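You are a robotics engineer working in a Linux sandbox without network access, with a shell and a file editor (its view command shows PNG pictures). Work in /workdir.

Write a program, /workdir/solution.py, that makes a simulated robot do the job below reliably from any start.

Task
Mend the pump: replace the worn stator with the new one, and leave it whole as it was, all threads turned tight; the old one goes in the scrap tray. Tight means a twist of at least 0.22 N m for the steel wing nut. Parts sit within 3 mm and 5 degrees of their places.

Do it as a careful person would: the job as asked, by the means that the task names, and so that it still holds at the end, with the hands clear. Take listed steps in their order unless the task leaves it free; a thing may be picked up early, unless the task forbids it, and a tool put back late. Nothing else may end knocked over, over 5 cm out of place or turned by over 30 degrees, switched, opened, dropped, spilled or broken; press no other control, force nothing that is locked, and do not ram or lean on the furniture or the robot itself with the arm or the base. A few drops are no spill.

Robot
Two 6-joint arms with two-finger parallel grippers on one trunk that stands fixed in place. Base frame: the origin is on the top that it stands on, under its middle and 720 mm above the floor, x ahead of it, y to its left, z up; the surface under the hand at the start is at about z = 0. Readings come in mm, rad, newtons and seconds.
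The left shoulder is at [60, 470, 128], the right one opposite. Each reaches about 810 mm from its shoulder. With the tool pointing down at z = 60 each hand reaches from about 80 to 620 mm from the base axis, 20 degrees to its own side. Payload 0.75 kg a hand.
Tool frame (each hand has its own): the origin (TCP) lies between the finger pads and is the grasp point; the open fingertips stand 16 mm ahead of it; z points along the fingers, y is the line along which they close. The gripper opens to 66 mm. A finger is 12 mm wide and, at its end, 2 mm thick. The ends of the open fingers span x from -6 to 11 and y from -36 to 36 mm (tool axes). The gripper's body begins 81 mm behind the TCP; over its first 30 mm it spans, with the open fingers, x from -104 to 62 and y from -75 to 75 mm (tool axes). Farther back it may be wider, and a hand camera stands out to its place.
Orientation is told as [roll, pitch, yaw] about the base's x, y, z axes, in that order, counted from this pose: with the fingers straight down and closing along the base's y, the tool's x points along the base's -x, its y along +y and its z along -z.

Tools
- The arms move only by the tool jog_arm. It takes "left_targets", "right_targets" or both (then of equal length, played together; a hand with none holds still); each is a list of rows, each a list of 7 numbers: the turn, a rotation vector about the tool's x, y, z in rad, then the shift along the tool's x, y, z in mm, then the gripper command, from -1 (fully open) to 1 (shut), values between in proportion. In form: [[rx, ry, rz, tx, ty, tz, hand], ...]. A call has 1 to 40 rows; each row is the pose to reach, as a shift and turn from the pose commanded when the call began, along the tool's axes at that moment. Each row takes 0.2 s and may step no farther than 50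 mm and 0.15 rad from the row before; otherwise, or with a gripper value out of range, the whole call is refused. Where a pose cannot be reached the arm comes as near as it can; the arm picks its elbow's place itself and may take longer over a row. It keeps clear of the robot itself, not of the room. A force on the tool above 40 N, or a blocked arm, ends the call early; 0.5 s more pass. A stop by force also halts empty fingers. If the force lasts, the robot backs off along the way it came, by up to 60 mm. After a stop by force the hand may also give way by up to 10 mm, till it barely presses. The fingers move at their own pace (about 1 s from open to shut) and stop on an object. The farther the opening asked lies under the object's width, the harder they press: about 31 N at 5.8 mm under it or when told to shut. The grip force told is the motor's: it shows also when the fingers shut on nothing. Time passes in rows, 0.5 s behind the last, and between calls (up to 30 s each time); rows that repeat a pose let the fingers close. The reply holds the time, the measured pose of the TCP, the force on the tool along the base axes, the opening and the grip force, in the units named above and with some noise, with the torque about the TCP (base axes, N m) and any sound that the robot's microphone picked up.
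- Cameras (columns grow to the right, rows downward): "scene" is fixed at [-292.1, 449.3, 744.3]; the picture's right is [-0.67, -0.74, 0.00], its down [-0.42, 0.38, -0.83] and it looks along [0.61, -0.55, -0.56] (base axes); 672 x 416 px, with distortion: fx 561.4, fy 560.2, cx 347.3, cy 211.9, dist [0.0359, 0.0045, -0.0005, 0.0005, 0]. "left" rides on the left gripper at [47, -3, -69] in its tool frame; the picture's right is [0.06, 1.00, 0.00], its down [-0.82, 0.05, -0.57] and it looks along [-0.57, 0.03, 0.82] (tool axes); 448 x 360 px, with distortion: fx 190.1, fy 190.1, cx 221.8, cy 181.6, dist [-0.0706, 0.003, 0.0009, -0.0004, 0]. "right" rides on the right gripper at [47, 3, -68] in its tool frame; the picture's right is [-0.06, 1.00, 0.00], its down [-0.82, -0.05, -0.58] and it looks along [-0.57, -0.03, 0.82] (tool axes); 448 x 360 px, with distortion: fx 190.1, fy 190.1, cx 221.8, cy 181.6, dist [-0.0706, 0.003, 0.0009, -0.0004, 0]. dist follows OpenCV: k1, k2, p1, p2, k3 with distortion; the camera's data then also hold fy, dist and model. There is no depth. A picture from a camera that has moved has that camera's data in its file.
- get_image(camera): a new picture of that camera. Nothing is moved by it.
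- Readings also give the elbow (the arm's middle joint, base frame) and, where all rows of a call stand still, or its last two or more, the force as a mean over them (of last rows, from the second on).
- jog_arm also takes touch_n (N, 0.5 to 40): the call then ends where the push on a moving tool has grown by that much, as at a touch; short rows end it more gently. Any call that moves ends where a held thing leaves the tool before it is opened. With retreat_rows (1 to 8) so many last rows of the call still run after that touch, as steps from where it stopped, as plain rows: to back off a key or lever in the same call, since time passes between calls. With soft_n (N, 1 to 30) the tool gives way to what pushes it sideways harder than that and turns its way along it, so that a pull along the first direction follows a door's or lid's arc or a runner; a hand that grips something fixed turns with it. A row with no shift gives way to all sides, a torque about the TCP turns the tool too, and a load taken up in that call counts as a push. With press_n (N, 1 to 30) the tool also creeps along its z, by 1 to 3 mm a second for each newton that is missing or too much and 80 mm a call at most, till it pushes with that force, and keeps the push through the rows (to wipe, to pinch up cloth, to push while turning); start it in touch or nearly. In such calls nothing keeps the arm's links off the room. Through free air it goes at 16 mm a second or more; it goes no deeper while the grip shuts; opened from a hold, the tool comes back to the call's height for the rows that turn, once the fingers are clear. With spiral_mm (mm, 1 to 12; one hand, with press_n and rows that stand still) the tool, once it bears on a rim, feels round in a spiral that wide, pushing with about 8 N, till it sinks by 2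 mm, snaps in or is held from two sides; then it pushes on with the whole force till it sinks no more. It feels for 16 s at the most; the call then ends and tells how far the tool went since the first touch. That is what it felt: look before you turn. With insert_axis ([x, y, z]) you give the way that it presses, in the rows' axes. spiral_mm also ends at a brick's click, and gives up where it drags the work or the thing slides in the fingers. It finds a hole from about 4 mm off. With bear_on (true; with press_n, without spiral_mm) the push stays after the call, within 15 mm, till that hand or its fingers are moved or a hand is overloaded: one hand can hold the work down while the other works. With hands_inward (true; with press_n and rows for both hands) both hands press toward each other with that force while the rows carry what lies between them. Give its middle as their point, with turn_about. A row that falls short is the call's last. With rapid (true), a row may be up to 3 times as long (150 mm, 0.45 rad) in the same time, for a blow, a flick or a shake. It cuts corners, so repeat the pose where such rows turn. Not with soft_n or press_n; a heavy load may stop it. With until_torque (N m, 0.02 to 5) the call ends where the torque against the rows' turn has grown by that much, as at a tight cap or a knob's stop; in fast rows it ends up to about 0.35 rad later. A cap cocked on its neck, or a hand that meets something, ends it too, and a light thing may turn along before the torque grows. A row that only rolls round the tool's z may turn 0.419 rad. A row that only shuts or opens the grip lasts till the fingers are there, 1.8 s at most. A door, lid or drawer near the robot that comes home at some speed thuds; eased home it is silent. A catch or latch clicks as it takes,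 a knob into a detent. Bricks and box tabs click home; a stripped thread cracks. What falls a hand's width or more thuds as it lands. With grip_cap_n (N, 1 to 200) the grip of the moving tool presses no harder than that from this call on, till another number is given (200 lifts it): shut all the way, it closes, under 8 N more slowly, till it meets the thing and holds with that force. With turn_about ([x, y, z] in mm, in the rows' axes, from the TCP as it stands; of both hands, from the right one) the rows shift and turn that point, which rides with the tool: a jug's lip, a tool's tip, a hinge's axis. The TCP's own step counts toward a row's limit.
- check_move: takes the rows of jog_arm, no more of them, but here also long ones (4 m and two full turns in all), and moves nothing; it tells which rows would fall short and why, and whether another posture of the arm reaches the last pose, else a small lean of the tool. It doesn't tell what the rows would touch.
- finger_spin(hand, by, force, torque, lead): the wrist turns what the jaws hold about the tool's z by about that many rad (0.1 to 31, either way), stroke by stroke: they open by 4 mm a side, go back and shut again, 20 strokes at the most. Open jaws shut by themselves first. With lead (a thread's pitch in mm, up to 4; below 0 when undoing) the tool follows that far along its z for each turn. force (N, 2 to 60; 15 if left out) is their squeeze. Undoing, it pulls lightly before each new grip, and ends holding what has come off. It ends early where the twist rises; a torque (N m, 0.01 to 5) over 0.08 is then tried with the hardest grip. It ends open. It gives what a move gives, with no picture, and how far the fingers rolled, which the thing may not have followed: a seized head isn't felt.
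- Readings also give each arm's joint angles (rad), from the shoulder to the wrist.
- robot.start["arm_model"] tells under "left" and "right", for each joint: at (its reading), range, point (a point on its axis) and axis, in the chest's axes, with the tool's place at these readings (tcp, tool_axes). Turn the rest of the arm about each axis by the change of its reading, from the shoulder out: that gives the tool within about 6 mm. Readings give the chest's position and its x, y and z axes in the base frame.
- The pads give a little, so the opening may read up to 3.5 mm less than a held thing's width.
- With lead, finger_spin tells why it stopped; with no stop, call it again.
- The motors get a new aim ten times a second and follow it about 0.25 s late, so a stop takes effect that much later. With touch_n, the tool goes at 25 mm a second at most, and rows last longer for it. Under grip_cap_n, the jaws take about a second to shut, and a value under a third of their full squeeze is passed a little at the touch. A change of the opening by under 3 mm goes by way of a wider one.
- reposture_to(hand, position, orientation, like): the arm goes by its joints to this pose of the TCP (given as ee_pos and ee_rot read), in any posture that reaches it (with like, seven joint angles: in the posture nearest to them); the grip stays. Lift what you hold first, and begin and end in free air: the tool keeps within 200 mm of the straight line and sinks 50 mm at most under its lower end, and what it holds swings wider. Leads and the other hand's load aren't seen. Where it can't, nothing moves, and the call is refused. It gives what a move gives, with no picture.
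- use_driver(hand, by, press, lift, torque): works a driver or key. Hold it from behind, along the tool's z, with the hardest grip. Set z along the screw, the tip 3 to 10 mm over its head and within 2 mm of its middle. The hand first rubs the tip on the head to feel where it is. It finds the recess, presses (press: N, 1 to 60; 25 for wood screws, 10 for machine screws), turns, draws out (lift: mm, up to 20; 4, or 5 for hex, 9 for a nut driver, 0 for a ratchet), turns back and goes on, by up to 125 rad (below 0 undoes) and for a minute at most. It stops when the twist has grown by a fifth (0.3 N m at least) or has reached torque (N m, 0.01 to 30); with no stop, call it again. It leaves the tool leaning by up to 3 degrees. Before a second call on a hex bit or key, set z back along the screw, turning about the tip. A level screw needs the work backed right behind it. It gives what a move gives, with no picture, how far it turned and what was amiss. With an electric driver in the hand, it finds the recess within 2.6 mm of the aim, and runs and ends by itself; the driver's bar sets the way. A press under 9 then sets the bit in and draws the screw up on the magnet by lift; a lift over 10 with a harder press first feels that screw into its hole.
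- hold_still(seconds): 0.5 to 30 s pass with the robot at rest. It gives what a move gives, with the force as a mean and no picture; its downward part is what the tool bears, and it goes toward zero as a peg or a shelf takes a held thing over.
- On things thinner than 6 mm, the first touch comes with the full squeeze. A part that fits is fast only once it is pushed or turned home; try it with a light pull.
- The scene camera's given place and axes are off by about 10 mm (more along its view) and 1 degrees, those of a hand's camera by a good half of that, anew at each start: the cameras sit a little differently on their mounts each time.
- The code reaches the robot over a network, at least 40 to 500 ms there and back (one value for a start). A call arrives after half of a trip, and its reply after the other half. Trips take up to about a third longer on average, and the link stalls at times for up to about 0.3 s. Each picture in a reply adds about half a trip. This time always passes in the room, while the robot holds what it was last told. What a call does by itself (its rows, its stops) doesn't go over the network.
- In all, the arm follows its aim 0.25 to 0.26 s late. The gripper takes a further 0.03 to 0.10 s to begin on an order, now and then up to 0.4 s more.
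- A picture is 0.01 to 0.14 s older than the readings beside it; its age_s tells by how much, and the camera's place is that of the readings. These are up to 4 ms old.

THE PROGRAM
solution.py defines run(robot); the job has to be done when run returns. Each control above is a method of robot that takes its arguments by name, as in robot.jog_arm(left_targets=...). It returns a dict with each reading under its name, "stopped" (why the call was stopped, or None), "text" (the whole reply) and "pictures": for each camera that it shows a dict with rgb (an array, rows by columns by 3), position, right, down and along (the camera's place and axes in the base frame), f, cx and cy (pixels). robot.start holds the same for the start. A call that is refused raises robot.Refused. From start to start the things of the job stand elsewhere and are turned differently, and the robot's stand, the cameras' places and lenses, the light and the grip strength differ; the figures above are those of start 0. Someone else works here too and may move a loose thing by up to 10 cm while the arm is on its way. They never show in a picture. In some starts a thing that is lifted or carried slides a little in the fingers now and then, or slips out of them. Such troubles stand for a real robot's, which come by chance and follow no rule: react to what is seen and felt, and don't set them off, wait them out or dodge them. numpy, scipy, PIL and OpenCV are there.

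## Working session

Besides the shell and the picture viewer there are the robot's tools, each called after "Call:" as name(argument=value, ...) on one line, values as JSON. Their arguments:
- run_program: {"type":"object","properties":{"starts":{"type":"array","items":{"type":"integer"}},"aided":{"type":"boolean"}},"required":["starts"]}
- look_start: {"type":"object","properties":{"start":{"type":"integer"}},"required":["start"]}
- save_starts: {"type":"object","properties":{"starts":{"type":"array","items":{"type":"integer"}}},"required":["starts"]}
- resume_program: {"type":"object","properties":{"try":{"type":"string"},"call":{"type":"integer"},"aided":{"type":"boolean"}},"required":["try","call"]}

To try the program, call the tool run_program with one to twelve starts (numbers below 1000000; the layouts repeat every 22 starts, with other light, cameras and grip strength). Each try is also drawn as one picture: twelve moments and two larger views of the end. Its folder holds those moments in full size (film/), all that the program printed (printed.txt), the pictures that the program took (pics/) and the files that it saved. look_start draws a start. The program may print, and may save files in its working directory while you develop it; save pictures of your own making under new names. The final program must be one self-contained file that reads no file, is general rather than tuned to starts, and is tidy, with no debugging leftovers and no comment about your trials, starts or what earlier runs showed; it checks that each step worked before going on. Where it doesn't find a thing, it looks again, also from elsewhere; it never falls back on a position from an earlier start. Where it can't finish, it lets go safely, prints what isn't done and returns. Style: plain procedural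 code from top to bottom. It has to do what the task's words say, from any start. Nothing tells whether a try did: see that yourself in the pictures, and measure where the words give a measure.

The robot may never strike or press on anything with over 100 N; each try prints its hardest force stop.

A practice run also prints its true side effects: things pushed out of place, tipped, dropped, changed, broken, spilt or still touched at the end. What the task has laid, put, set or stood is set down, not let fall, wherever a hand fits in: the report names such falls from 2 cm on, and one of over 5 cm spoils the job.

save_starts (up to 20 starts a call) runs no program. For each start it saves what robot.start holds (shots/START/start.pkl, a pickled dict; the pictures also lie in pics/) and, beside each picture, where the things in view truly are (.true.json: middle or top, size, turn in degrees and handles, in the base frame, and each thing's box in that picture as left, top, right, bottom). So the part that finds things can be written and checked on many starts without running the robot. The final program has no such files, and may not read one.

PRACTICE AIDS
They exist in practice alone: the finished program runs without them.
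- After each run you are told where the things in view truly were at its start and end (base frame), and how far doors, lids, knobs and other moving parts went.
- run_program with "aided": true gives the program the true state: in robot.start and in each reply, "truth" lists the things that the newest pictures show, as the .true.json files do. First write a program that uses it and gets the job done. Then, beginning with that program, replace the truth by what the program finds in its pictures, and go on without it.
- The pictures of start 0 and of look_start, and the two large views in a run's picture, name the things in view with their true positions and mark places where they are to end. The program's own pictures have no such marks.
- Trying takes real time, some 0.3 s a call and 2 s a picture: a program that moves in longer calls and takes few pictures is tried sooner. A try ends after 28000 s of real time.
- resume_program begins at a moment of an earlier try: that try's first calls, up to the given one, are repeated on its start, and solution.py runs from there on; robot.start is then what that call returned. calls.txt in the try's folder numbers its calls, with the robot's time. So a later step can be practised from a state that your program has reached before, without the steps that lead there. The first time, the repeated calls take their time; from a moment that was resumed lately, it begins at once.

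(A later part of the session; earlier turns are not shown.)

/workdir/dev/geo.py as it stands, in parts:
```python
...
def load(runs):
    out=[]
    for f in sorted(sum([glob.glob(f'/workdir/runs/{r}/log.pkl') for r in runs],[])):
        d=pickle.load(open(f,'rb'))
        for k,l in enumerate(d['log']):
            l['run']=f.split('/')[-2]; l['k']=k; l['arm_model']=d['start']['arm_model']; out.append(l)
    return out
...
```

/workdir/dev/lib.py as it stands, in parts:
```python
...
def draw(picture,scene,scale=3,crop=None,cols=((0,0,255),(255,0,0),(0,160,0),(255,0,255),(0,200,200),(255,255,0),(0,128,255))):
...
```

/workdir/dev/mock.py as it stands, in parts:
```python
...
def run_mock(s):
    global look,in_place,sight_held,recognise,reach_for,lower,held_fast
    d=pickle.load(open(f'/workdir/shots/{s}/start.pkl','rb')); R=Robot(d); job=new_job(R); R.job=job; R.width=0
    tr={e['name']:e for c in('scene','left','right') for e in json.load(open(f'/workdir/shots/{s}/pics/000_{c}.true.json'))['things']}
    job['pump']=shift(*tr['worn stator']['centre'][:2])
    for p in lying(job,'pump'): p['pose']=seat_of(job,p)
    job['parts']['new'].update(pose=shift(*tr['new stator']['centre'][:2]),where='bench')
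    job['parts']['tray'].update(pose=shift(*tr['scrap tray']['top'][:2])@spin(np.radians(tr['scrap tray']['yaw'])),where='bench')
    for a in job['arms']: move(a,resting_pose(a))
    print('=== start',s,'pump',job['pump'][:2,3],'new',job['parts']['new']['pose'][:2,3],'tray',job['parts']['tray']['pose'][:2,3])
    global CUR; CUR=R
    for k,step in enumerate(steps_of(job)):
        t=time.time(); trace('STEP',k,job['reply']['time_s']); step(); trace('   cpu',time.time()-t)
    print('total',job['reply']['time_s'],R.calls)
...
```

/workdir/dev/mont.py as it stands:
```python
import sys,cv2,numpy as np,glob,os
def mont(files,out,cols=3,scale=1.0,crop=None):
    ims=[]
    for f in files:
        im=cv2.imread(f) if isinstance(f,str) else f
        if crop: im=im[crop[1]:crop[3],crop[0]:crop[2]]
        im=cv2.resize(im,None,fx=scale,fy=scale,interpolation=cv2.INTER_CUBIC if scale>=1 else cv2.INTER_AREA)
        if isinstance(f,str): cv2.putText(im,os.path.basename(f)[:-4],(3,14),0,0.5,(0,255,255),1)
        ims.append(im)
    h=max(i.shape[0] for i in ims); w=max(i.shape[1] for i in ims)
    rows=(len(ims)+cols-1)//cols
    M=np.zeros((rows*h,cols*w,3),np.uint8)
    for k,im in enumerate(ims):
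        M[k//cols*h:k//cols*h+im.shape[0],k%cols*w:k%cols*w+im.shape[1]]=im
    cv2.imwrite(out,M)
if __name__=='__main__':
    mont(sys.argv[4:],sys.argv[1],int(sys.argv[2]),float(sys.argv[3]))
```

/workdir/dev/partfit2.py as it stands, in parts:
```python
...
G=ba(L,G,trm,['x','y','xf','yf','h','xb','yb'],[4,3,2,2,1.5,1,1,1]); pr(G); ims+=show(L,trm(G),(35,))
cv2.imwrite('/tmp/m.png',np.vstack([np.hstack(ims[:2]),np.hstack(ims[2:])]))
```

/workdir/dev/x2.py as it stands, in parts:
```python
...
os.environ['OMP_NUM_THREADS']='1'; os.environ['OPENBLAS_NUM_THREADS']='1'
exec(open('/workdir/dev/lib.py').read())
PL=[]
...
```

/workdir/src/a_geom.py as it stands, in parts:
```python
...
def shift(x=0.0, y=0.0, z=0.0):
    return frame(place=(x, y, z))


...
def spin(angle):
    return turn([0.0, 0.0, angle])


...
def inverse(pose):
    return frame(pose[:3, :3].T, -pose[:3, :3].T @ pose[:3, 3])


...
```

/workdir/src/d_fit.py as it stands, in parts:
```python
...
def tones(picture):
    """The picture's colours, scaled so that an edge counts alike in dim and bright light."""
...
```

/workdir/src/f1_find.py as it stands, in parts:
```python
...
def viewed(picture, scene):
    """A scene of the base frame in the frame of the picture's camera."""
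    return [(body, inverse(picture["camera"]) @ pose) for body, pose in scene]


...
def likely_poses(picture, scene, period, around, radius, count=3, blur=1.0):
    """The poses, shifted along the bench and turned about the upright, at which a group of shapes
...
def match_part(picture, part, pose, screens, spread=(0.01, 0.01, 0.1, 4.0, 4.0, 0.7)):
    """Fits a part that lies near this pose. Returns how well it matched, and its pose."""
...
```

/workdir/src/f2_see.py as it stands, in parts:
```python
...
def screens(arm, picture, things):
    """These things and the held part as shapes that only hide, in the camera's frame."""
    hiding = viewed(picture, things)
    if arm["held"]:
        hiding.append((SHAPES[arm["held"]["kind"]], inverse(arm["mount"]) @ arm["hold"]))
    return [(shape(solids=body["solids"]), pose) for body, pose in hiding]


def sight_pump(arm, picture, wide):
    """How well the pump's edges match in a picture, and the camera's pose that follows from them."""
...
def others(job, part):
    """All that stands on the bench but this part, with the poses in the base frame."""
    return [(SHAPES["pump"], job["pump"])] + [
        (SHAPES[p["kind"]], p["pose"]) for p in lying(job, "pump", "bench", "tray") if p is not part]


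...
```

```bash
cd /workdir; grep -o '{"name": "scrap tray[^}]*}' shots/2/pics/000_right.true.json shots/2/pics/000_scene.true.json; sed -i "s/tr\['scrap tray'\]\['top'\]/(tr['scrap tray'].get('top') or tr['scrap tray']['centre'])/" dev/mock.py; cd /tmp/mk; time python3 /workdir/dev/mock.py 2
```

```text
shots/2/pics/000_right.true.json:{"name": "scrap tray", "top": [315.0, -291.0, 4.0], "size": [150.0, 120.0], "yaw": -54.0}
shots/2/pics/000_right.true.json:{"name": "scrap tray", "centre": [315.0, -291.0, 20.0], "size": [160.0, 130.0, 40.0], "yaw": -54.0, "tilt": 0, "foot_top_z": [0.0, 40.0], "box": [109, 26, 218, 142]}
shots/2/pics/000_scene.true.json:{"name": "scrap tray", "top": [315.0, -291.0, 4.0], "size": [150.0, 120.0], "yaw": -54.0}
shots/2/pics/000_scene.true.json:{"name": "scrap tray", "centre": [315.0, -291.0, 20.0], "size": [160.0, 130.0, 40.0], "yaw": -54.0, "tilt": 0, "foot_top_z": [0.0, 40.0], "box": [402, 203, 479, 272]}
=== start 2 pump [277. -50.] new [167. 153.] tray [ 315. -291.]
STEP 0 6.00
    travel left [230.3 300.0 298.0] [277.0 12.0 209.5] head -90.00 room 29.12
  GRIP left wing nut left [277.0 12.0 140.0] head -90.00 lean 0.00 wrist 0.44 room 3.93 slack 38.97
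   cpu 3.40
STEP 1 75.80
    travel left [277.0 12.0 194.6] [277.0 12.0 220.0] [145.0 -2.0 220.0] [145.0 -2.0 62.0] head -90.00 room 22.35
   cpu 4.18
STEP 2 93.00
    travel left [145.0 -2.0 62.4] [145.0 -2.0 100.0] [230.3 300.0 298.0] [230.3 300.0 298.0] head -68.75 room 22.00
    travel right [229.9 -300.0 298.0] [229.9 -300.0 298.0] [277.0 -112.0 209.5] [277.0 -112.0 209.5] head 90.00 room 29.12
  GRIP right wing nut right [277.0 -112.0 140.0] head 90.00 lean 0.00 wrist -0.55 room 3.93 slack 117.41
   cpu 5.44
STEP 3 166.60
    travel right [277.0 -112.0 194.6] [277.0 -112.0 220.0] [145.0 -98.0 220.0] [145.0 -98.0 62.0] head 90.00 room 22.35
   cpu 4.33
STEP 4 183.80
    travel right [145.0 -98.0 62.4] [145.0 -98.0 220.0] [280.0 -50.0 225.5] [280.0 -50.0 225.5] head -0.00 room 27.28
  GRIP outlet flange right [277.0 -50.0 128.0] head 0.00 lean 0.00 wrist 1.09 room 24.66 slack 64.11
   cpu 2.18
STEP 5 205.60
    travel right [280.0 -50.0 211.1] [280.0 -50.0 260.0] [424.0 -110.0 235.0] [424.0 -110.0 83.2] head 0.00 room 19.25
   cpu 4.11
STEP 6 222.20
    travel right [424.0 -110.0 94.6] [424.0 -110.0 140.0] [278.5 -47.4 197.1] [278.5 -47.4 197.1] head 60.00 room 28.47
  GRIP seal ring right [277.0 -50.0 116.0] head 60.00 lean 0.00 wrist 0.05 room 8.65 slack 76.28
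   cpu 2.87
STEP 7 243.40
    travel right [278.5 -47.4 167.3] [278.5 -47.4 220.0] [157.0 -191.0 220.0] [157.0 -191.0 63.6] head 90.00 room 21.80
   cpu 4.25
STEP 8 259.00
    travel right [157.0 -191.0 54.5] [157.0 -191.0 140.0] [152.0 -50.0 140.0] [278.5 -47.4 197.1] [278.5 -47.4 197.1] head 60.00 room 24.60
  GRIP worn stator right [277.0 -50.0 44.0] head 60.00 lean 0.00 wrist 0.05 room 19.00 slack 84.86
   cpu 2.32
STEP 9 286.00
    travel right [278.5 -47.4 217.2] [278.5 -47.4 260.0] [317.4 -289.2 260.0] [317.4 -289.2 157.5] head 36.00 room 21.57
   cpu 2.14
STEP 10 306.20
    travel right [317.4 -289.2 117.1] [229.9 -300.0 298.0] head 68.75 room 24.02
    travel left [230.3 300.0 303.0] [230.3 300.0 303.0] [166.4 155.2 118.6] [166.4 155.2 118.6] head -75.00 room 27.61
  GRIP new stator left [167.0 153.0 0.0] head -75.00 lean 0.28 wrist 0.10 room 90.07 slack 288.09
   cpu 4.22
STEP 11 328.40
    travel left [166.4 155.2 104.4] [166.4 155.2 260.0] [275.9 -48.1 252.1] [275.9 -48.1 230.1] head -60.00 room 30.77
   cpu 2.13
STEP 12 357.20
    travel left [275.9 -48.0 193.4] [230.3 300.0 298.0] head -68.75 room 38.33
    travel right [229.9 -300.0 303.0] [157.0 -191.0 58.9] head 90.00 room 28.86
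  GRIP seal ring right [157.0 -194.0 0.4] head 90.00 lean 0.00 wrist -0.34 room 32.28 slack 286.31
   cpu 4.09
STEP 13 379.60
    travel right [157.0 -191.0 55.8] [157.0 -191.0 220.0] [278.5 -47.4 220.0] [278.5 -47.4 181.5] head 60.00 room 33.12
   cpu 2.39
STEP 14 399.80
    travel right [278.5 -47.4 193.3] [278.5 -47.4 193.3] [424.0 -110.0 140.0] [424.0 -110.0 97.9] head -0.00 room 27.79
  GRIP outlet flange right [421.0 -110.0 0.4] head -0.00 lean 0.00 wrist 0.78 room 51.08 slack 72.10
   cpu 1.99
STEP 15 419.60
    travel right [424.0 -110.0 75.2] [424.0 -110.0 220.0] [280.0 -50.0 225.8] [280.0 -50.0 225.8] head -0.00 room 31.69
   cpu 2.01
STEP 16 440.00
    travel right [280.0 -50.0 222.7] [280.0 -50.0 260.0] [145.0 -98.0 260.0] [145.0 -98.0 69.9] head 90.00 room 25.23
  GRIP right wing nut right [145.0 -98.0 0.4] head 90.00 lean 0.00 wrist -0.23 room 25.25 slack 203.91
   cpu 2.32
STEP 17 462.60
    travel right [145.0 -98.0 53.9] [145.0 -98.0 180.0] [277.0 -112.0 204.5] [277.0 -112.0 204.5] head 110.34 room 29.54
   cpu 2.17
STEP 18 480.40
   cpu 0.89
STEP 19 538.60
    travel right [277.0 -112.0 203.3] [277.0 -112.0 220.0] [229.9 -300.0 298.0] [229.9 -300.0 298.0] head 68.75 room 23.17
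    travel left [230.3 300.0 303.0] [230.3 300.0 303.0] [145.0 -2.0 100.0] [145.0 -2.0 69.9] head -90.00 room 29.12
  GRIP left wing nut left [145.0 -2.0 0.4] head -90.00 lean 0.00 wrist 0.18 room 25.02 slack 108.31
   cpu 4.24
STEP 20 562.80
    travel left [145.0 -2.0 53.9] [145.0 -2.0 180.0] [277.0 12.0 204.5] [277.0 12.0 204.5] head -13.11 room 29.56
   cpu 2.21
STEP 21 581.60
   cpu 0.96
STEP 22 639.80
    travel left [277.0 12.0 203.2] [277.0 12.0 220.0] [230.3 300.0 298.0] [230.3 300.0 298.0] head -68.75 room 23.17
   cpu 2.13
total 643.7999999999996 357
real	1m8.372s
user	1m5.035s
sys	0m0.226s
```

Call:
run_program(starts=[0,2], aided=true)

```text
start 0: the program ran to its end; ended at 180 s after 74 calls; force stops 0; side effects: pump nut is still touched; picture: runs/019_start0/film.png
truly, at the start (base frame, mm): new stator middle [370.0, 200.0, 36.0], turned -101.0 degrees; pump seal ring middle [277.0, 0.0, 122.0], turned -90.0 degrees; pump outlet flange middle [277.0, 0.0, 153.0], turned -90.0 degrees; steel wing nut middle [277.0, 62.0, 151.0], turned -90.0 degrees; steel wing nut middle [277.0, -62.0, 151.0], turned -90.0 degrees; worn stator middle [277.0, 0.0, 80.0], turned -90.0 degrees; scrap tray top [219.0, -249.0, 4.0], turned -120.0 degrees; scrap tray middle [219.0, -249.0, 20.0], turned -120.0 degrees; mould yoke middle [325.0, 369.0, 9.0], turned -90.0 degrees
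truly, at the end (base frame, mm): new stator middle [370.0, 200.0, 36.0], turned -101.0 degrees; pump seal ring middle [277.0, 0.0, 122.0], turned -90.0 degrees; pump outlet flange middle [277.0, 0.0, 154.0], turned -90.0 degrees; steel wing nut middle [277.0, 63.0, 184.0], turned 0.0 degrees; steel wing nut middle [277.0, -62.0, 151.0], turned -90.0 degrees; worn stator middle [277.0, 0.0, 80.0], turned -90.0 degrees; scrap tray top [219.0, -249.0, 4.0], turned -120.0 degrees; scrap tray middle [219.0, -249.0, 20.0], turned -120.0 degrees; mould yoke middle [325.0, 369.0, 9.0], turned -90.0 degrees; pump leaflet middle [537.0, -417.0, 133.0], turned -88.0 degrees; mould yoke middle [325.0, 425.0, 9.0], turned -90.0 degrees
 0.47
      lower [0.7 11.2] F [1.4 -1.3 1.5] borne -0.10
      lower [0.9 5.7] F [0.2 -0.9 1.1] borne -0.45
      lower [0.9 2.3] F [-0.2 -1.8 1.3] borne -0.20
      lower [0.8 2.1] F [0.4 0.2 1.0] borne -0.40
      lower [0.8 1.2] F [0.4 0.3 0.2] borne -1.20
      lower [0.3 -0.2] F [0.1 0.0 0.9] borne -0.40
    at grip [0.3 -0.2] T[277, 62] foot 140 yaw -90 tilt 0
    stroke 140.05 143.61 13.80 [-1.0 0.5 1.6] -0.70 T[277, 62] foot 140 yaw -3 tilt 0
    stroke 140.68 143.74 13.70 [-0.2 0.9 4.8] -0.80 T[277, 62] foot 141 yaw 178 tilt 0
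    stroke 141.30 143.53 13.70 [-1.7 0.3 0.0] -0.60 T[277, 62] foot 141 yaw -2 tilt 0
    stroke 141.93 143.73 13.70 [-0.3 -0.5 0.9] -0.50 T[277, 62] foot 142 yaw 178 tilt 0
    stroke 142.55 144.91 13.70 [0.2 -0.6 0.0] -0.40 T[277, 62] foot 143 yaw -2 tilt 0
    stroke 143.18 145.52 13.70 [-0.4 -1.9 0.0] -0.10 T[277, 62] foot 143 yaw 179 tilt 0
    stroke 143.80 146.22 13.70 [-0.6 0.2 -0.3] -0.40 T[277, 62] foot 144 yaw -1 tilt 0
    stroke 144.43 146.91 13.80 [-0.8 -1.3 -0.3] -0.80 T[277, 62] foot 145 yaw 179 tilt 0
    stroke 145.05 148.81 13.80 [-1.5 -0.2 1.4] -0.50 T[277, 62] foot 145 yaw -1 tilt 0
    stroke 145.68 149.61 13.90 [-1.1 -1.3 -0.8] -0.50 T[277, 62] foot 146 yaw 179 tilt 0
    stroke 146.30 150.02 13.90 [-0.3 -1.1 -0.4] -0.50 T[277, 62] foot 146 yaw -1 tilt 0
      tug 4 0.08 -6.20 13.90
      tug 7 0.08 -8.70 13.90
    stroke 146.93 148.29 13.90 [-0.8 -0.5 0.0] -0.70 T[277, 62] foot 147 yaw 179 tilt 0
      tug 4 -0.00 -6.30 13.90
      tug 7 0.09 -9.10 13.90
    stroke 147.55 147.40 13.80 [-0.5 -2.4 1.4] -0.20 T[277, 62] foot 148 yaw -1 tilt 1
      tug 4 0.69 -1.10 13.80
      tug 7 2.94 -1.00 13.80
      tug 10 5.24 -1.90 13.80
    look left False 0.79 [0.1 0.1 -0.2] [-1.2 -1.2 0.1]
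    held left wing nut False 0.19 [0.4 0.1 22.4] [0.0 -0.3 -2.6] at [272.4 68.3 168.0]
    held left wing nut True 0.32 [-12.4 0.2 30.1] [-8.7 -0.1 -0.9] at [283.8 73.9 160.2]
Traceback (most recent call last):
  File "<string>", line 27, in drive
  File "/workdir/src/j_job.py", line 81, in <lambda>
    steps += [lambda n=n: unscrew(nut_arm(n), parts[n]), lambda n=n: park(nut_arm(n))]
                          ~~~~~~~^^^^^^^^^^^^^^^^^^^^^^
  File "/workdir/src/i_nuts.py", line 51, in unscrew
    return lift_out(arm, ROD_TOP + 20)
  File "/workdir/src/h_handle.py", line 124, in lift_out
    raise Unfinished(f"the {arm['held']['name']} is not seen in the hand")
<run_path>.Unfinished: the left wing nut is not seen in the hand

start 2: the program ran to its end; ended at 262 s after 70 calls; force stops 0; side effects: none; picture: runs/019_start2/film.png
truly, at the start (base frame, mm): new stator middle [167.0, 153.0, 36.0], turned -101.0 degrees; pump outlet flange middle [277.0, -50.0, 153.0], turned -90.0 degrees; steel wing nut middle [277.0, 12.0, 151.0], turned -90.0 degrees; steel wing nut middle [277.0, -112.0, 151.0], turned -90.0 degrees; worn stator middle [277.0, -50.0, 80.0], turned -90.0 degrees; scrap tray top [315.0, -291.0, 4.0], turned -54.0 degrees; mould partition middle [328.0, 479.0, 29.0], turned -90.0 degrees; mould partition middle [328.0, 437.0, 29.0], turned -90.0 degrees; mould partition middle [328.0, 521.0, 29.0], turned -90.0 degrees; mould partition middle [242.0, 479.0, 29.0], turned -90.0 degrees; mould partition middle [242.0, 437.0, 29.0], turned -90.0 degrees; mould partition middle [242.0, 521.0, 29.0], turned -90.0 degrees; mould partition middle [328.0, 563.0, 29.0], turned -90.0 degrees; mould partition middle [242.0, 563.0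, 29.0], turned -90.0 degrees; mould yoke middle [325.0, 375.0, 9.0], turned -90.0 degrees; scrap tray middle [315.0, -291.0, 20.0], turned -54.0 degrees
truly, at the end (base frame, mm): new stator middle [167.0, 153.0, 36.0], turned -101.0 degrees; pump seal ring middle [277.0, -50.0, 122.0], turned -90.0 degrees; pump outlet flange middle [277.0, -50.0, 153.0], turned -90.0 degrees; steel wing nut middle [277.0, 12.0, 151.0], turned -90.0 degrees; steel wing nut middle [277.0, -112.0, 151.0], turned -90.0 degrees; worn stator middle [277.0, -50.0, 80.0], turned -90.0 degrees; scrap tray top [315.0, -291.0, 4.0], turned -54.0 degrees; scrap tray middle [315.0, -291.0, 20.0], turned -54.0 degrees; pump leaflet middle [583.0, -421.0, 133.0], turned -93.0 degrees; mould yoke middle [325.0, 319.0, 9.0], turned -90.0 degrees; mould yoke middle [325.0, 375.0, 9.0], turned -90.0 degrees; mould partition middle [242.0, 437.0, 29.0], turned -90.0 degrees; mould partition middle [328.0, 437.0, 29.0], turned -90.0 degrees; mould partition middle [242.0, 479.0, 29.0], turned -90.0 degrees; mould partition middle [328.0, 479.0, 29.0], turned -90.0 degrees; mould partition middle [242.0, 521.0, 29.0], turned -90.0 degrees
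-34.3 227.4] [149.2 -52.9 180.0] [576.9 304.0 250.0] [576.9 304.0 250.0] head -128.33 room -27.33
    look left False 0.67 [0.3 -0.4 -0.1] [-1.0 -2.1 5.5]
    recognise left wing nut 0 0.00 False False
    travel left [538.1 238.7 231.7] [195.9 165.4 250.0] head -65.69 room 146.85
    look left False 0.63 [-0.1 0.2 -0.1] [0.9 0.7 0.7]
    recognise left wing nut 3 0.50 [211.5 19.7 0.0] 0.05
    travel left [207.8 56.2 241.1] [330.9 162.1 250.0] head -48.38 room 100.65
    look left False 0.68 [-0.2 -0.2 0.1] [-1.5 0.6 -0.4]
    recognise left wing nut 1 0.34 [247.0 43.9 -0.0] -83.31
    travel left [336.7 66.0 240.6] [336.7 66.0 240.6] [192.0 293.0 250.0] [192.0 293.0 250.0] head -52.65 room 94.68
    look left too little of the pump
    recognise left wing nut 6 0.36 [340.9 -37.9 0.0] 35.94
    travel left [190.5 179.0 241.0] [327.5 288.2 250.0] head -33.70 room 150.28
    look left False 0.67 [0.2 -0.1 0.0] [-0.8 -2.3 3.3]
    recognise left wing nut 1 0.36 [339.6 -22.0 -0.0] 18.29
    travel left [318.7 190.0 246.2] [230.3 300.0 298.0] head -68.75 room 177.60
    travel right [229.2 -301.8 302.7] [192.9 -269.4 250.0] head 55.56 room 169.18
    look right False 0.80 [0.1 0.1 -0.1] [0.4 -0.2 -0.2]
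    recognise left wing nut 2 0.36 [214.7 -82.1 -0.0] 0.26
    travel right [195.2 -269.6 256.6] [328.2 -264.9 250.0] head 36.99 room 124.50
    look right False 0.82 [0.1 -0.1 -0.1] [-0.5 1.0 0.2]
    recognise left wing nut 0 0.00 False False
    travel right [324.3 -265.1 254.1] [186.9 -393.0 250.0] head 30.50 room 127.88
    look right too little of the pump
    recognise left wing nut 11 0.13 [412.0 -43.0 -0.0] 77.20
    travel right [187.4 -391.4 255.6] [325.0 -388.7 250.0] head 16.83 room 191.66
    look right False 0.82 [0.2 -0.1 -0.1] [0.4 0.7 0.9]
    recognise left wing nut 2 0.00 False False
Traceback (most recent call last):
  File "<string>", line 27, in drive
  File "/workdir/src/j_job.py", line 81, in <lambda>
    steps += [lambda n=n: unscrew(nut_arm(n), parts[n]), lambda n=n: park(nut_arm(n))]
                          ~~~~~~~^^^^^^^^^^^^^^^^^^^^^^
  File "/workdir/src/i_nuts.py", line 36, in unscrew
    if not reach_for(arm, nut):
           ~~~~~~~~~^^^^^^^^^^
  File "/workdir/src/h_handle.py", line 103, in reach_for
    hunt(arm["job"], part)
    ~~~~^^^^^^^^^^^^^^^^^^
  File "/workdir/src/h_handle.py", line 90, in hunt
    raise Unfinished(f"the {part['name']} is not to be found")
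<run_path>.Unfinished: the left wing nut is not to be found
```

```bash
cd /workdir; head -50 runs/019_start0/printed.txt; echo; head -48 runs/019_start2/printed.txt; cat > dev/pv.py <<'E'
# view stored looks with overlays: pv.py run k1 k2 ...
exec(open('/workdir/dev/lib.py').read())
PL=pickle.load(open(f'/workdir/runs/{sys.argv[1]}/pl.pkl','rb'))
print([(k,l['t'],l['hand'][0]) for k,l in enumerate(PL)])
ims=[]
for k in sys.argv[2:]:
    l=PL[int(k)]; p=l['pic']
    sc=[(SHAPES['pump'],l['pump'])]+[(SHAPES[q['kind']],q['pose']) for q in l['parts'].values() if q['where'] in('pump','bench','tray')]
    sc=viewed(p,sc)
    if l['held']: sc.append((SHAPES[[q for q in l['parts'].values() if q['name']==l['held']][0]['kind']],inverse(l['mount'])@l['hold']))
    im=draw(p,sc,2); cv2.putText(im,f"{k} t={l['t']}",(5,20),0,0.7,(0,255,255),2); ims.append(im)
if ims: mont(ims,'/tmp/m.png',2,1.0)
E
python3 dev/pv.py 019_start0 -1; cp /tmp/m.png /tmp/a.png; python3 dev/pv.py 019_start2 8; python3 dev/mont.py /tmp/m.png 2 1 /tmp/a.png /tmp/m.png
```

```text
mount left 0.96 [47.1 -3.9 -67.0]
mount right 0.98 [40.1 -1.5 -58.1]
pump [0, 1, 2] [274.7 4.7 0.0] 0.41
    travel left [231.6 301.6 299.7] [194.9 177.2 265.0] head -65.17 room 140.22
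    look left True 0.74 [-1.3 -0.0 -0.0] [-3.6 5.9 -1.1]
      colour 0.81
    recognise new stator 1 0.78 [367.2 205.6 -0.0] 0.00
      colour 0.95
      colour 0.95
    recognise scrap tray 2 0.73 [217.3 -245.7 0.2] 59.35
    travel left [191.4 184.4 270.6] [129.2 41.4 265.0] head -14.16 room 14.43
    look left False 0.74 [-0.1 -0.3 0.0] [0.1 -1.1 -6.0]
    travel left [130.7 41.9 264.2] [343.0 138.3 265.0] head -117.08 room 18.97
    look left False 0.75 [-0.2 -0.2 0.2] [-1.5 4.5 -4.1]
    travel left [339.0 143.7 265.7] [228.3 104.5 265.0] head -65.09 room 89.18
    look left False 0.75 [-0.1 0.2 0.0] [1.7 0.3 0.6]
    travel left [231.7 103.4 267.6] [230.3 300.1 298.0] head -68.75 room 91.43
    travel right [229.7 -301.0 296.3] [196.5 -168.4 265.0] head 65.71 room 140.33
    look right True 0.82 [-0.1 -0.0 0.2] [0.1 -0.8 2.4]
    travel right [195.3 -173.3 271.9] [344.2 -128.2 265.0] head 117.62 room 108.80
    look right False 0.85 [-0.4 0.2 -0.1] [-1.8 3.0 -1.4]
    travel right [340.6 -126.0 268.2] [129.8 -34.0 265.0] head 14.95 room 15.56
    look right False 0.82 [0.1 -0.2 -0.1] [-0.6 0.9 0.5]
    travel right [129.3 -34.6 269.5] [230.7 -96.1 265.0] head 66.43 room 14.28
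    look right False 0.83 [-0.1 0.1 -0.1] [-0.2 0.3 -0.3]
STEP 0 time 71.80
    travel right [230.5 -93.2 265.3] [229.9 -299.9 298.0] head 68.75 room 89.12
    travel left [228.9 300.8 303.0] [274.2 66.7 209.5] head -89.59 room 29.12
    look left False 0.76 [0.1 -0.0 0.0] [-0.6 -0.6 -0.7]
    recognise left wing nut 1 0.65 [274.2 66.8 140.0] 1.12
      lower [2.5 16.7] F [0.3 0.3 1.5] borne 3.10
      lower [0.6 5.9] F [1.2 -1.4 0.4] borne 2.00
      lower [0.2 3.0] F [1.0 -0.5 1.7] borne 2.30
      lower [0.3 1.6] F [0.6 -0.7 0.7] borne 0.30
      lower [0.7 1.4] F [-0.6 0.5 -0.8] borne -1.35
      lower [0.8 0.9] F [1.4 -0.5 1.6] borne 1.05
    look left False 0.76 [0.1 -0.1 -0.0] [-0.2 -0.5 -0.4]
    recognise left wing nut 1 0.66 [274.2 66.8 140.1] 0.47
      lower [0.7 11.2] F [1.4 -1.3 1.5] borne -0.10
      lower [0.9 5.7] F [0.2 -0.9 1.1] borne -0.45
      lower [0.9 2.3] F [-0.2 -1.8 1.3] borne -0.20
      lower [0.8 2.1] F [0.4 0.2 1.0] borne -0.40
      lower [0.8 1.2] F [0.4 0.3 0.2] borne -1.20
      lower [0.3 -0.2] F [0.1 0.0 0.9] borne -0.40
    at grip [0.3 -0.2] T[277, 62] foot 140 yaw -90 tilt 0
    stroke 140.05 143.61 13.80 [-1.0 0.5 1.6] -0.70 T[277, 62] foot 140 yaw -3 tilt 0
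    stroke 140.68 143.74 13.70 [-0.2 0.9 4.8] -0.80 T[277, 62] foot 141 yaw 178 tilt 0
    stroke 141.30 143.53 13.70 [-1.7 0.3 0.0] -0.60 T[277, 62] foot 141 yaw -2 tilt 0
    stroke 141.93 143.73 13.70 [-0.3 -0.5 0.9] -0.50 T[277, 62] foot 142 yaw 178 tilt 0
    stroke 142.55 144.91 13.70 [0.2 -0.6 0.0] -0.40 T[277, 62] foot 143 yaw -2 tilt 0

mount left 0.95 [43.5 -5.3 -60.2]
mount right 0.96 [48.4 6.0 -72.8]
pump [1, 2] [274.2 -52.9 0.0] 0.02
    travel left [231.0 300.3 296.7] [202.2 123.0 265.0] head -67.75 room 131.24
    look left True 0.66 [0.2 0.3 -0.2] [-0.4 -3.9 2.0]
    recognise new stator 0 0.00 False False
      colour 0.66
      colour 0.67
      colour 0.58
      colour 0.57
    recognise scrap tray 4 0.69 [314.9 -296.9 -0.2] -54.10
    travel left [201.9 123.1 265.8] [130.1 -11.2 265.0] head -16.12 room 23.83
    look left True 0.66 [-0.1 -0.6 -0.1] [-1.4 1.6 0.4]
      colour 0.47
    recognise new stator 1 0.67 [166.4 150.4 0.0] -0.00
    travel left [131.4 -8.3 262.9] [347.7 77.9 265.0] head -119.36 room 29.90
    look left False 0.70 [0.1 -0.2 0.1] [-1.9 0.4 0.3]
    travel left [345.0 76.6 267.5] [232.4 48.9 265.0] head -67.67 room 89.07
    look left False 0.68 [0.1 0.2 -0.1] [0.9 -0.2 -0.3]
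    travel left [236.0 45.4 257.5] [236.0 45.4 257.5] [230.3 300.0 298.0] [230.3 300.0 298.0] head -68.75 room 81.32
    travel right [228.5 -300.8 297.3] [186.8 -221.6 265.0] head 62.63 room 141.55
    look right True 0.81 [-0.3 0.0 -0.1] [0.9 0.9 -1.1]
    travel right [184.4 -224.2 268.3] [335.0 -190.0 265.0] head 113.94 room 107.90
    look right False 0.83 [0.0 -0.3 -0.2] [-1.5 -1.0 2.3]
    travel right [331.4 -193.5 270.7] [126.8 -80.8 265.0] head 10.73 room 21.40
    look right False 0.79 [-0.0 -0.2 0.0] [-2.5 -1.6 -2.5]
    travel right [125.0 -85.3 265.5] [223.3 -150.4 265.0] head 62.46 room 19.68
    look right False 0.83 [-0.1 0.0 0.0] [-0.0 -0.2 0.6]
STEP 0 time 84.20
    travel right [223.5 -149.2 268.1] [229.9 -300.0 298.0] head 68.75 room 92.92
    travel left [230.8 298.7 301.8] [274.2 9.1 209.5] head -89.98 room 29.11
    look left False 0.70 [-0.1 -0.1 0.2] [-1.0 1.1 -0.2]
    recognise left wing nut 1 0.57 [274.2 9.1 140.0] 0.14
    recognise left wing nut 3 0.33 [280.1 19.8 140.0] 16.66
    recognise left wing nut 1 0.36 [310.3 42.0 0.0] 83.51
    travel left [277.0 12.8 209.3] [265.7 27.2 250.0] head -65.00 room 28.12
    look left False 0.68 [-0.0 0.0 -0.1] [0.3 -0.6 0.5]
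    recognise left wing nut 0 0.00 False False
    travel left [269.3 26.5 237.3] [244.2 7.2 250.0] head 3.74 room 56.35
    look left False 0.72 [-0.0 -0.1 -0.0] [-0.6 -0.0 -0.8]
    recognise left wing nut 0 0.00 False False
    travel left [246.6 6.1 248.3] [294.9 30.8 250.0] head -133.75 room 59.84
    look left False 0.75 [-0.0 -0.1 -0.0] [-0.2 -0.0 -0.6]
    recognise left wing nut 3 0.59 [335.1 -1.9 -0.0] -0.24
    travel left [294.2 28.2 248.9] [294.2 28.2 248.9] [335.1 -1.9 173.6] [335.1 -1.9 69.5] head -90.24 room -11.54
    look left False 0.45 [0.1 0.5 -0.0] [0.7 -0.5 -1.2]
    look left True 0.78 [0.2 -0.1 -0.1] [-0.7 2.2 0.0]
    recognise left wing nut 1 0.51 [335.6 -1.8 0.0] -0.02
[(0, 27.8, 'l'), (1, 34.8, 'l'), (2, 41.0, 'l'), (3, 45.8, 'l'), (4, 54.5, 'r'), (5, 61.2, 'r'), (6, 67.3, 'r'), (7, 71.8, 'r'), (8, 82.7, 'l'), (9, 89.6, 'l'), (10, 180.1, 'l')]
[(0, 29.6, 'l'), (1, 39.2, 'l'), (2, 51.2, 'l'), (3, 56.3, 'l'), (4, 65.6, 'r'), (5, 72.5, 'r'), (6, 79.3, 'r'), (7, 84.2, 'r'), (8, 95.8, 'l'), (9, 105.1, 'l'), (10, 114.2, 'l'), (11, 125.0, 'l'), (12, 135.4, 'l'), (13, 168.8, 'r'), (14, 187.1, 'l'), (15, 199.5, 'l'), (16, 207.7, 'l'), (17, 215.5, 'l'), (18, 224.2, 'l'), (19, 231.2, 'l'), (20, 242.0, 'r'), (21, 247.9, 'r'), (22, 254.7, 'r'), (23, 261.4, 'r')]
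```

View /tmp/m.png

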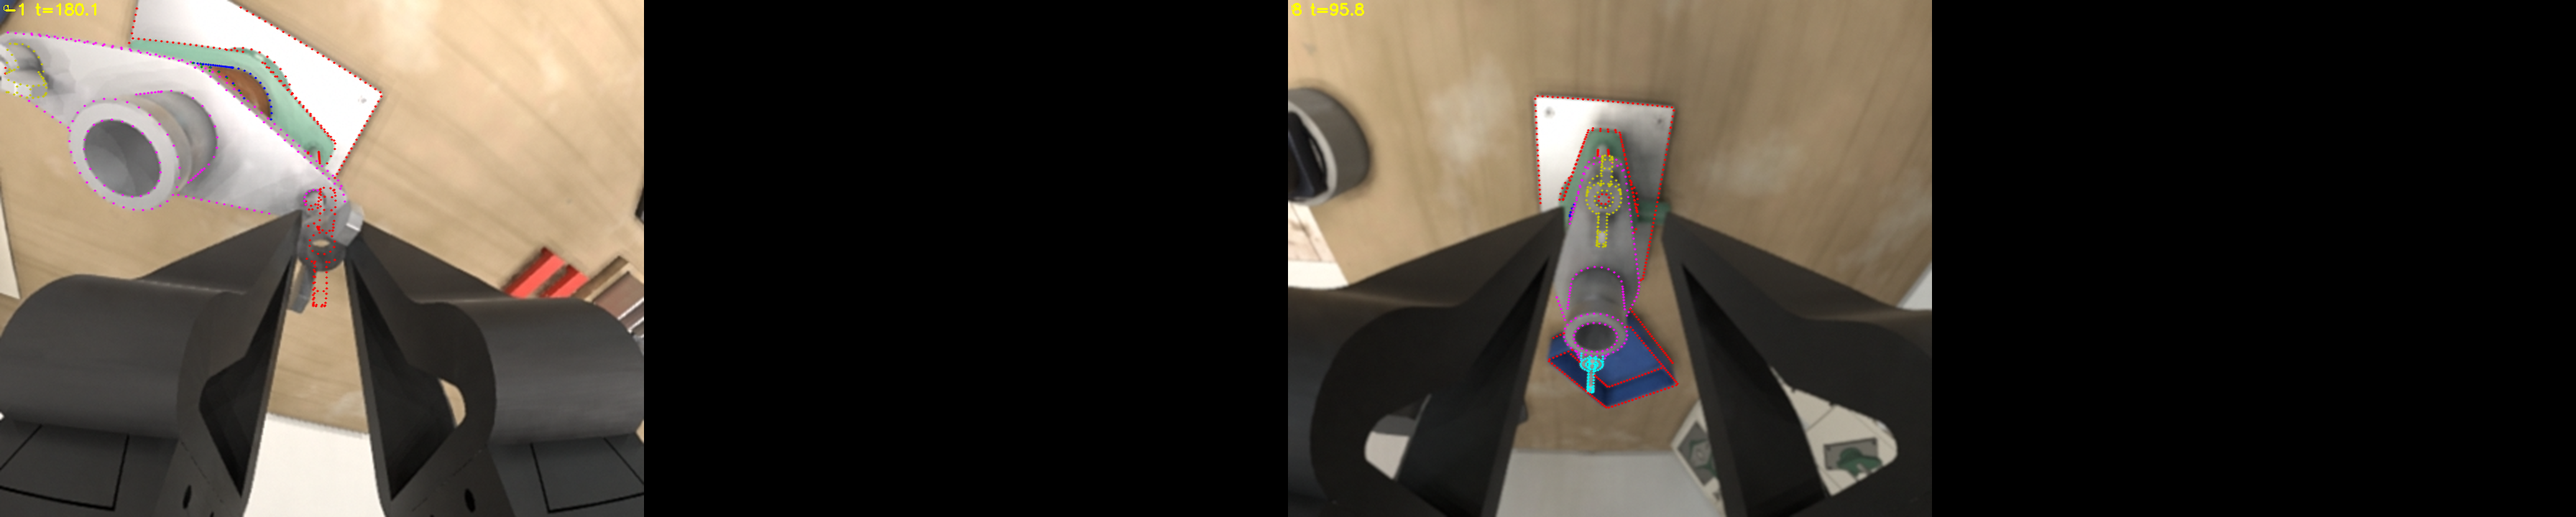

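```bash
cd /workdir; cat > /tmp/t3.py <<'E'
exec(open('/workdir/dev/lib.py').read())
a=pickle.load(open('runs/019_start2/pl.pkl','rb')); b=pickle.load(open('runs/019_start0/pl.pkl','rb'))
ims=[cv2.resize(l['pic']['rgb'][y:y+150,x:x+150,::-1],None,fx=4,fy=4,interpolation=cv2.INTER_CUBIC) for l,x,y in ((a[8],145,60),(b[8],145,60),(b[10],145,90))]
# sharpness / noise of all start pictures
for s in range(26):
    d=pickle.load(open(f'shots/{s}/start.pkl','rb')); out=''
    for c in ('left','right'):
        p=dict(d['pictures'][c]); t=tones(p).mean(2)
        g=np.hypot(cv2.Sobel(t,cv2.CV_32F,1,0),cv2.Sobel(t,cv2.CV_32F,0,1))/8
        rng=cv2.dilate(t,np.ones((7,7)))-cv2.erode(t,np.ones((7,7))); gm=cv2.dilate(g,np.ones((3,3)))
        m=(rng>45)&(g>=gm*0.95); hp=tones(p)-cv2.GaussianBlur(tones(p),(0,0),1.5)
        out+=f' {c} width {np.median(rng[m]/g[m]):.2f} noise {np.median(np.abs(hp[:170])):.2f} med {np.median(p["rgb"][:180]):.0f}'
    print(s,out)
mont(ims,'/tmp/m.png',3,1)
E
python3 /tmp/t3.py
```

```text
0  left width 2.67 noise 0.31 med 158 right width 2.34 noise 0.31 med 141
1  left width 2.36 noise 0.34 med 143 right width 2.72 noise 0.28 med 129
2  left width 3.11 noise 0.30 med 120 right width 2.54 noise 0.31 med 105
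3  left width 3.20 noise 0.28 med 137 right width 2.70 noise 0.26 med 134
4  left width 2.61 noise 0.34 med 130 right width 2.67 noise 0.27 med 157
5  left width 2.31 noise 0.38 med 115 right width 2.66 noise 0.33 med 117
6  left width 2.63 noise 0.32 med 133 right width 2.51 noise 0.28 med 134
7  left width 2.66 noise 0.29 med 146 right width 2.76 noise 0.26 med 138
8  left width 2.46 noise 0.34 med 122 right width 2.86 noise 0.29 med 117
9  left width 2.40 noise 0.41 med 96 right width 2.72 noise 0.31 med 101
10  left width 2.47 noise 0.38 med 117 right width 2.85 noise 0.32 med 109
11  left width 2.63 noise 0.33 med 123 right width 2.67 noise 0.28 med 120
12  left width 3.05 noise 0.33 med 118 right width 2.69 noise 0.31 med 116
13  left width 3.17 noise 0.35 med 101 right width 2.38 noise 0.31 med 121
14  left width 3.36 noise 0.27 med 142 right width 2.72 noise 0.27 med 140
15  left width 2.65 noise 0.33 med 130 right width 2.93 noise 0.25 med 140
16  left width 2.63 noise 0.39 med 111 right width 2.62 noise 0.33 med 107
17  left width 2.65 noise 0.32 med 136 right width 3.25 noise 0.27 med 120
18  left width 2.72 noise 0.37 med 100 right width 2.68 noise 0.31 med 118
19  left width 2.34 noise 0.36 med 138 right width 2.68 noise 0.31 med 122
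20  left width 2.84 noise 0.30 med 122 right width 3.00 noise 0.29 med 119
21  left width 3.19 noise 0.30 med 131 right width 2.64 noise 0.30 med 118
22  left width 2.35 noise 0.36 med 119 right width 2.37 noise 0.34 med 108
23  left width 3.26 noise 0.31 med 117 right width 2.71 noise 0.29 med 115
24  left width 2.56 noise 0.36 med 110 right width 2.94 noise 0.34 med 85
25  left width 2.50 noise 0.36 med 118 right width 3.09 noise 0.28 med 117
```

View /tmp/m.png

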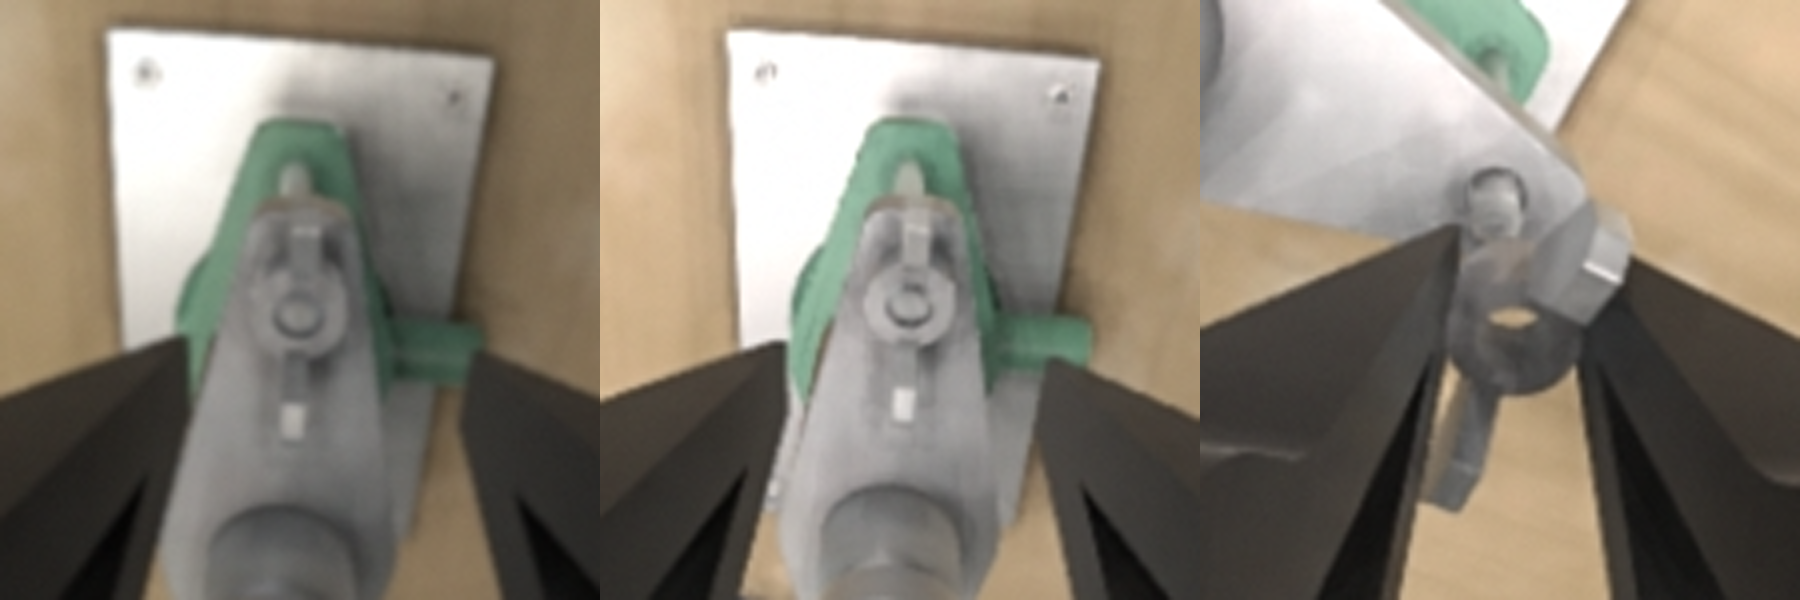

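```bash
cd /workdir; cat > /tmp/t4.py <<'E'
import os; os.environ['OPENBLAS_NUM_THREADS']='1'
exec(open('/workdir/dev/lib.py').read())
trace=lambda *a:None
a=pickle.load(open('runs/019_start2/pl.pkl','rb')); b=pickle.load(open('runs/019_start0/pl.pkl','rb'))
def width(t):
    g=np.hypot(cv2.Sobel(t,cv2.CV_32F,1,0),cv2.Sobel(t,cv2.CV_32F,0,1))/8
    rng=cv2.morphologyEx(t,cv2.MORPH_GRADIENT,np.ones((7,7))); m=(rng>45)&(g>=0.95*cv2.dilate(g,np.ones((3,3))))
    return np.median(rng[m]/g[m])
def mk(gain,w0):
    def tones(picture):
        if "tones" not in picture:
            image = np.sqrt(picture["rgb"].astype(np.float32) + 8)
            image *= 100 / np.median(image[:len(image) // 2])
            grey = image.mean(axis=2, keepdims=True)
            t=cv2.GaussianBlur(grey + 1.6 * (image - grey), (0, 0), 0.5)
            ex=max(width(t.mean(2))**2-w0**2,0)/(2*np.pi)
            picture["tones"]=t+np.float32(gain*ex)*(t-cv2.GaussianBlur(t,(0,0),1.0))
        return picture["tones"]
    return tones
for gain,w0 in ((0,2),(1.5,2.2),(3,2.2),(3,1.9),(5,2.1)):
    tones=mk(gain,w0); print('gain',gain,w0)
    for L in (a,b):
        res=[];nn=[];ff=[];ws=[]
        for l in (L[0],L[1],L[2],L[3],L[5],L[8],L[9]):
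            p=dict(l['pic']); ws.append(width(tones(p).mean(2))); job=dict(pump=l['pump'],parts=L[0]['parts']); arm=dict(job=job,held=None,mount=l['mount'])
            res.append(sight_pump(arm,p,False)[0])
            nut=job['parts']['left nut']; h=screens(arm,p,others(job,nut))
            nn.append(match_part(p,nut,nut['pose'],h)[0])
            ff.append(max(match_part(p,nut,nut['pose']@spin(y),h,(0.001,0.001,0.05,.3,.3,.5))[0] for y in (0.7,1.2,1.57,-1.2,-.7)))
        p=dict(L[3]['pic']); fb=[match_part(p,nut,T,h[:0])[0] for T in likely_poses(p,[(SHAPES['nut'],np.eye(4))],np.pi,shift(160,120),45,count=3)]
        print('  w',np.array(ws)[[0,4]],'pump',np.array(res),'nut',np.array(nn),'wrong yaw',np.array(ff),'false',np.array(fb))
E
python3 /tmp/t4.py
```

```text
gain 0 2
  w [3.11 2.62] pump [0.66 0.66 0.7  0.68 0.83 0.7  0.68] nut [0.5  0.64 0.66 0.56 0.8  0.57 0.55] wrong yaw [0.27 0.36 0.31 0.33 0.44 0.34 0.41] false [0.28 0.29 0.33]
  w [2.65 2.38] pump [0.74 0.74 0.75 0.74 0.85 0.76 0.77] nut [0.68 0.68 0.75 0.65 0.83 0.65 0.66] wrong yaw [0.38 0.39 0.43 0.39 0.47 0.42 0.47] false [0.5  0.27 0.28]
gain 1.5 2.2
  w [2.79 2.5 ] pump [0.73 0.73 0.75 0.75 0.85 0.76 0.73] nut [0.64 0.75 0.73 0.65 0.82 0.66 0.62] wrong yaw [0.35 0.45 0.39 0.41 0.46 0.42 0.46] false [0.32 0.35 0.36]
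  w [2.52 2.36] pump [0.78 0.78 0.78 0.78 0.86 0.79 0.8 ] nut [0.75 0.73 0.78 0.7  0.84 0.71 0.71] wrong yaw [0.41 0.42 0.47 0.43 0.47 0.47 0.51] false [0.53 0.31 0.29]
gain 3 2.2
  w [2.69 2.45] pump [0.76 0.77 0.79 0.78 0.85 0.79 0.75] nut [0.71 0.79 0.77 0.71 0.83 0.72 0.65] wrong yaw [0.4  0.49 0.44 0.47 0.49 0.48 0.49] false [0.41 0.38 0.42]
  w [2.45 2.35] pump [0.8  0.8  0.8  0.81 0.87 0.81 0.82] nut [0.78 0.77 0.8  0.75 0.85 0.74 0.74] wrong yaw [0.44 0.45 0.49 0.47 0.48 0.51 0.55] false [0.33 0.36 0.34]
gain 3 1.9
  w [2.68 2.46] pump [0.77 0.78 0.79 0.79 0.86 0.8  0.76] nut [0.74 0.8  0.78 0.72 0.84 0.74 0.66] wrong yaw [0.42 0.52 0.46 0.49 0.51 0.5  0.51] false [0.47 0.4  0.44]
  w [2.43 2.41] pump [0.82 0.82 0.81 0.82 0.88 0.82 0.83] nut [0.8  0.8  0.82 0.77 0.86 0.77 0.76] wrong yaw [0.46 0.49 0.52 0.51 0.5  0.54 0.59] false [0.35 0.4  0.37]
gain 5 2.1
  w [2.69 2.48] pump [0.79 0.79 0.8  0.8  0.86 0.82 0.78] nut [0.78 0.81 0.79 0.75 0.85 0.77 0.69] wrong yaw [0.48 0.55 0.51 0.53 0.52 0.55 0.55] false [0.47 0.47 0.48]
  w [2.42 2.41] pump [0.83 0.84 0.82 0.83 0.88 0.83 0.84] nut [0.82 0.82 0.82 0.78 0.86 0.78 0.77] wrong yaw [0.47 0.52 0.55 0.54 0.5  0.57 0.61] false [0.36 0.42 0.42]
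```

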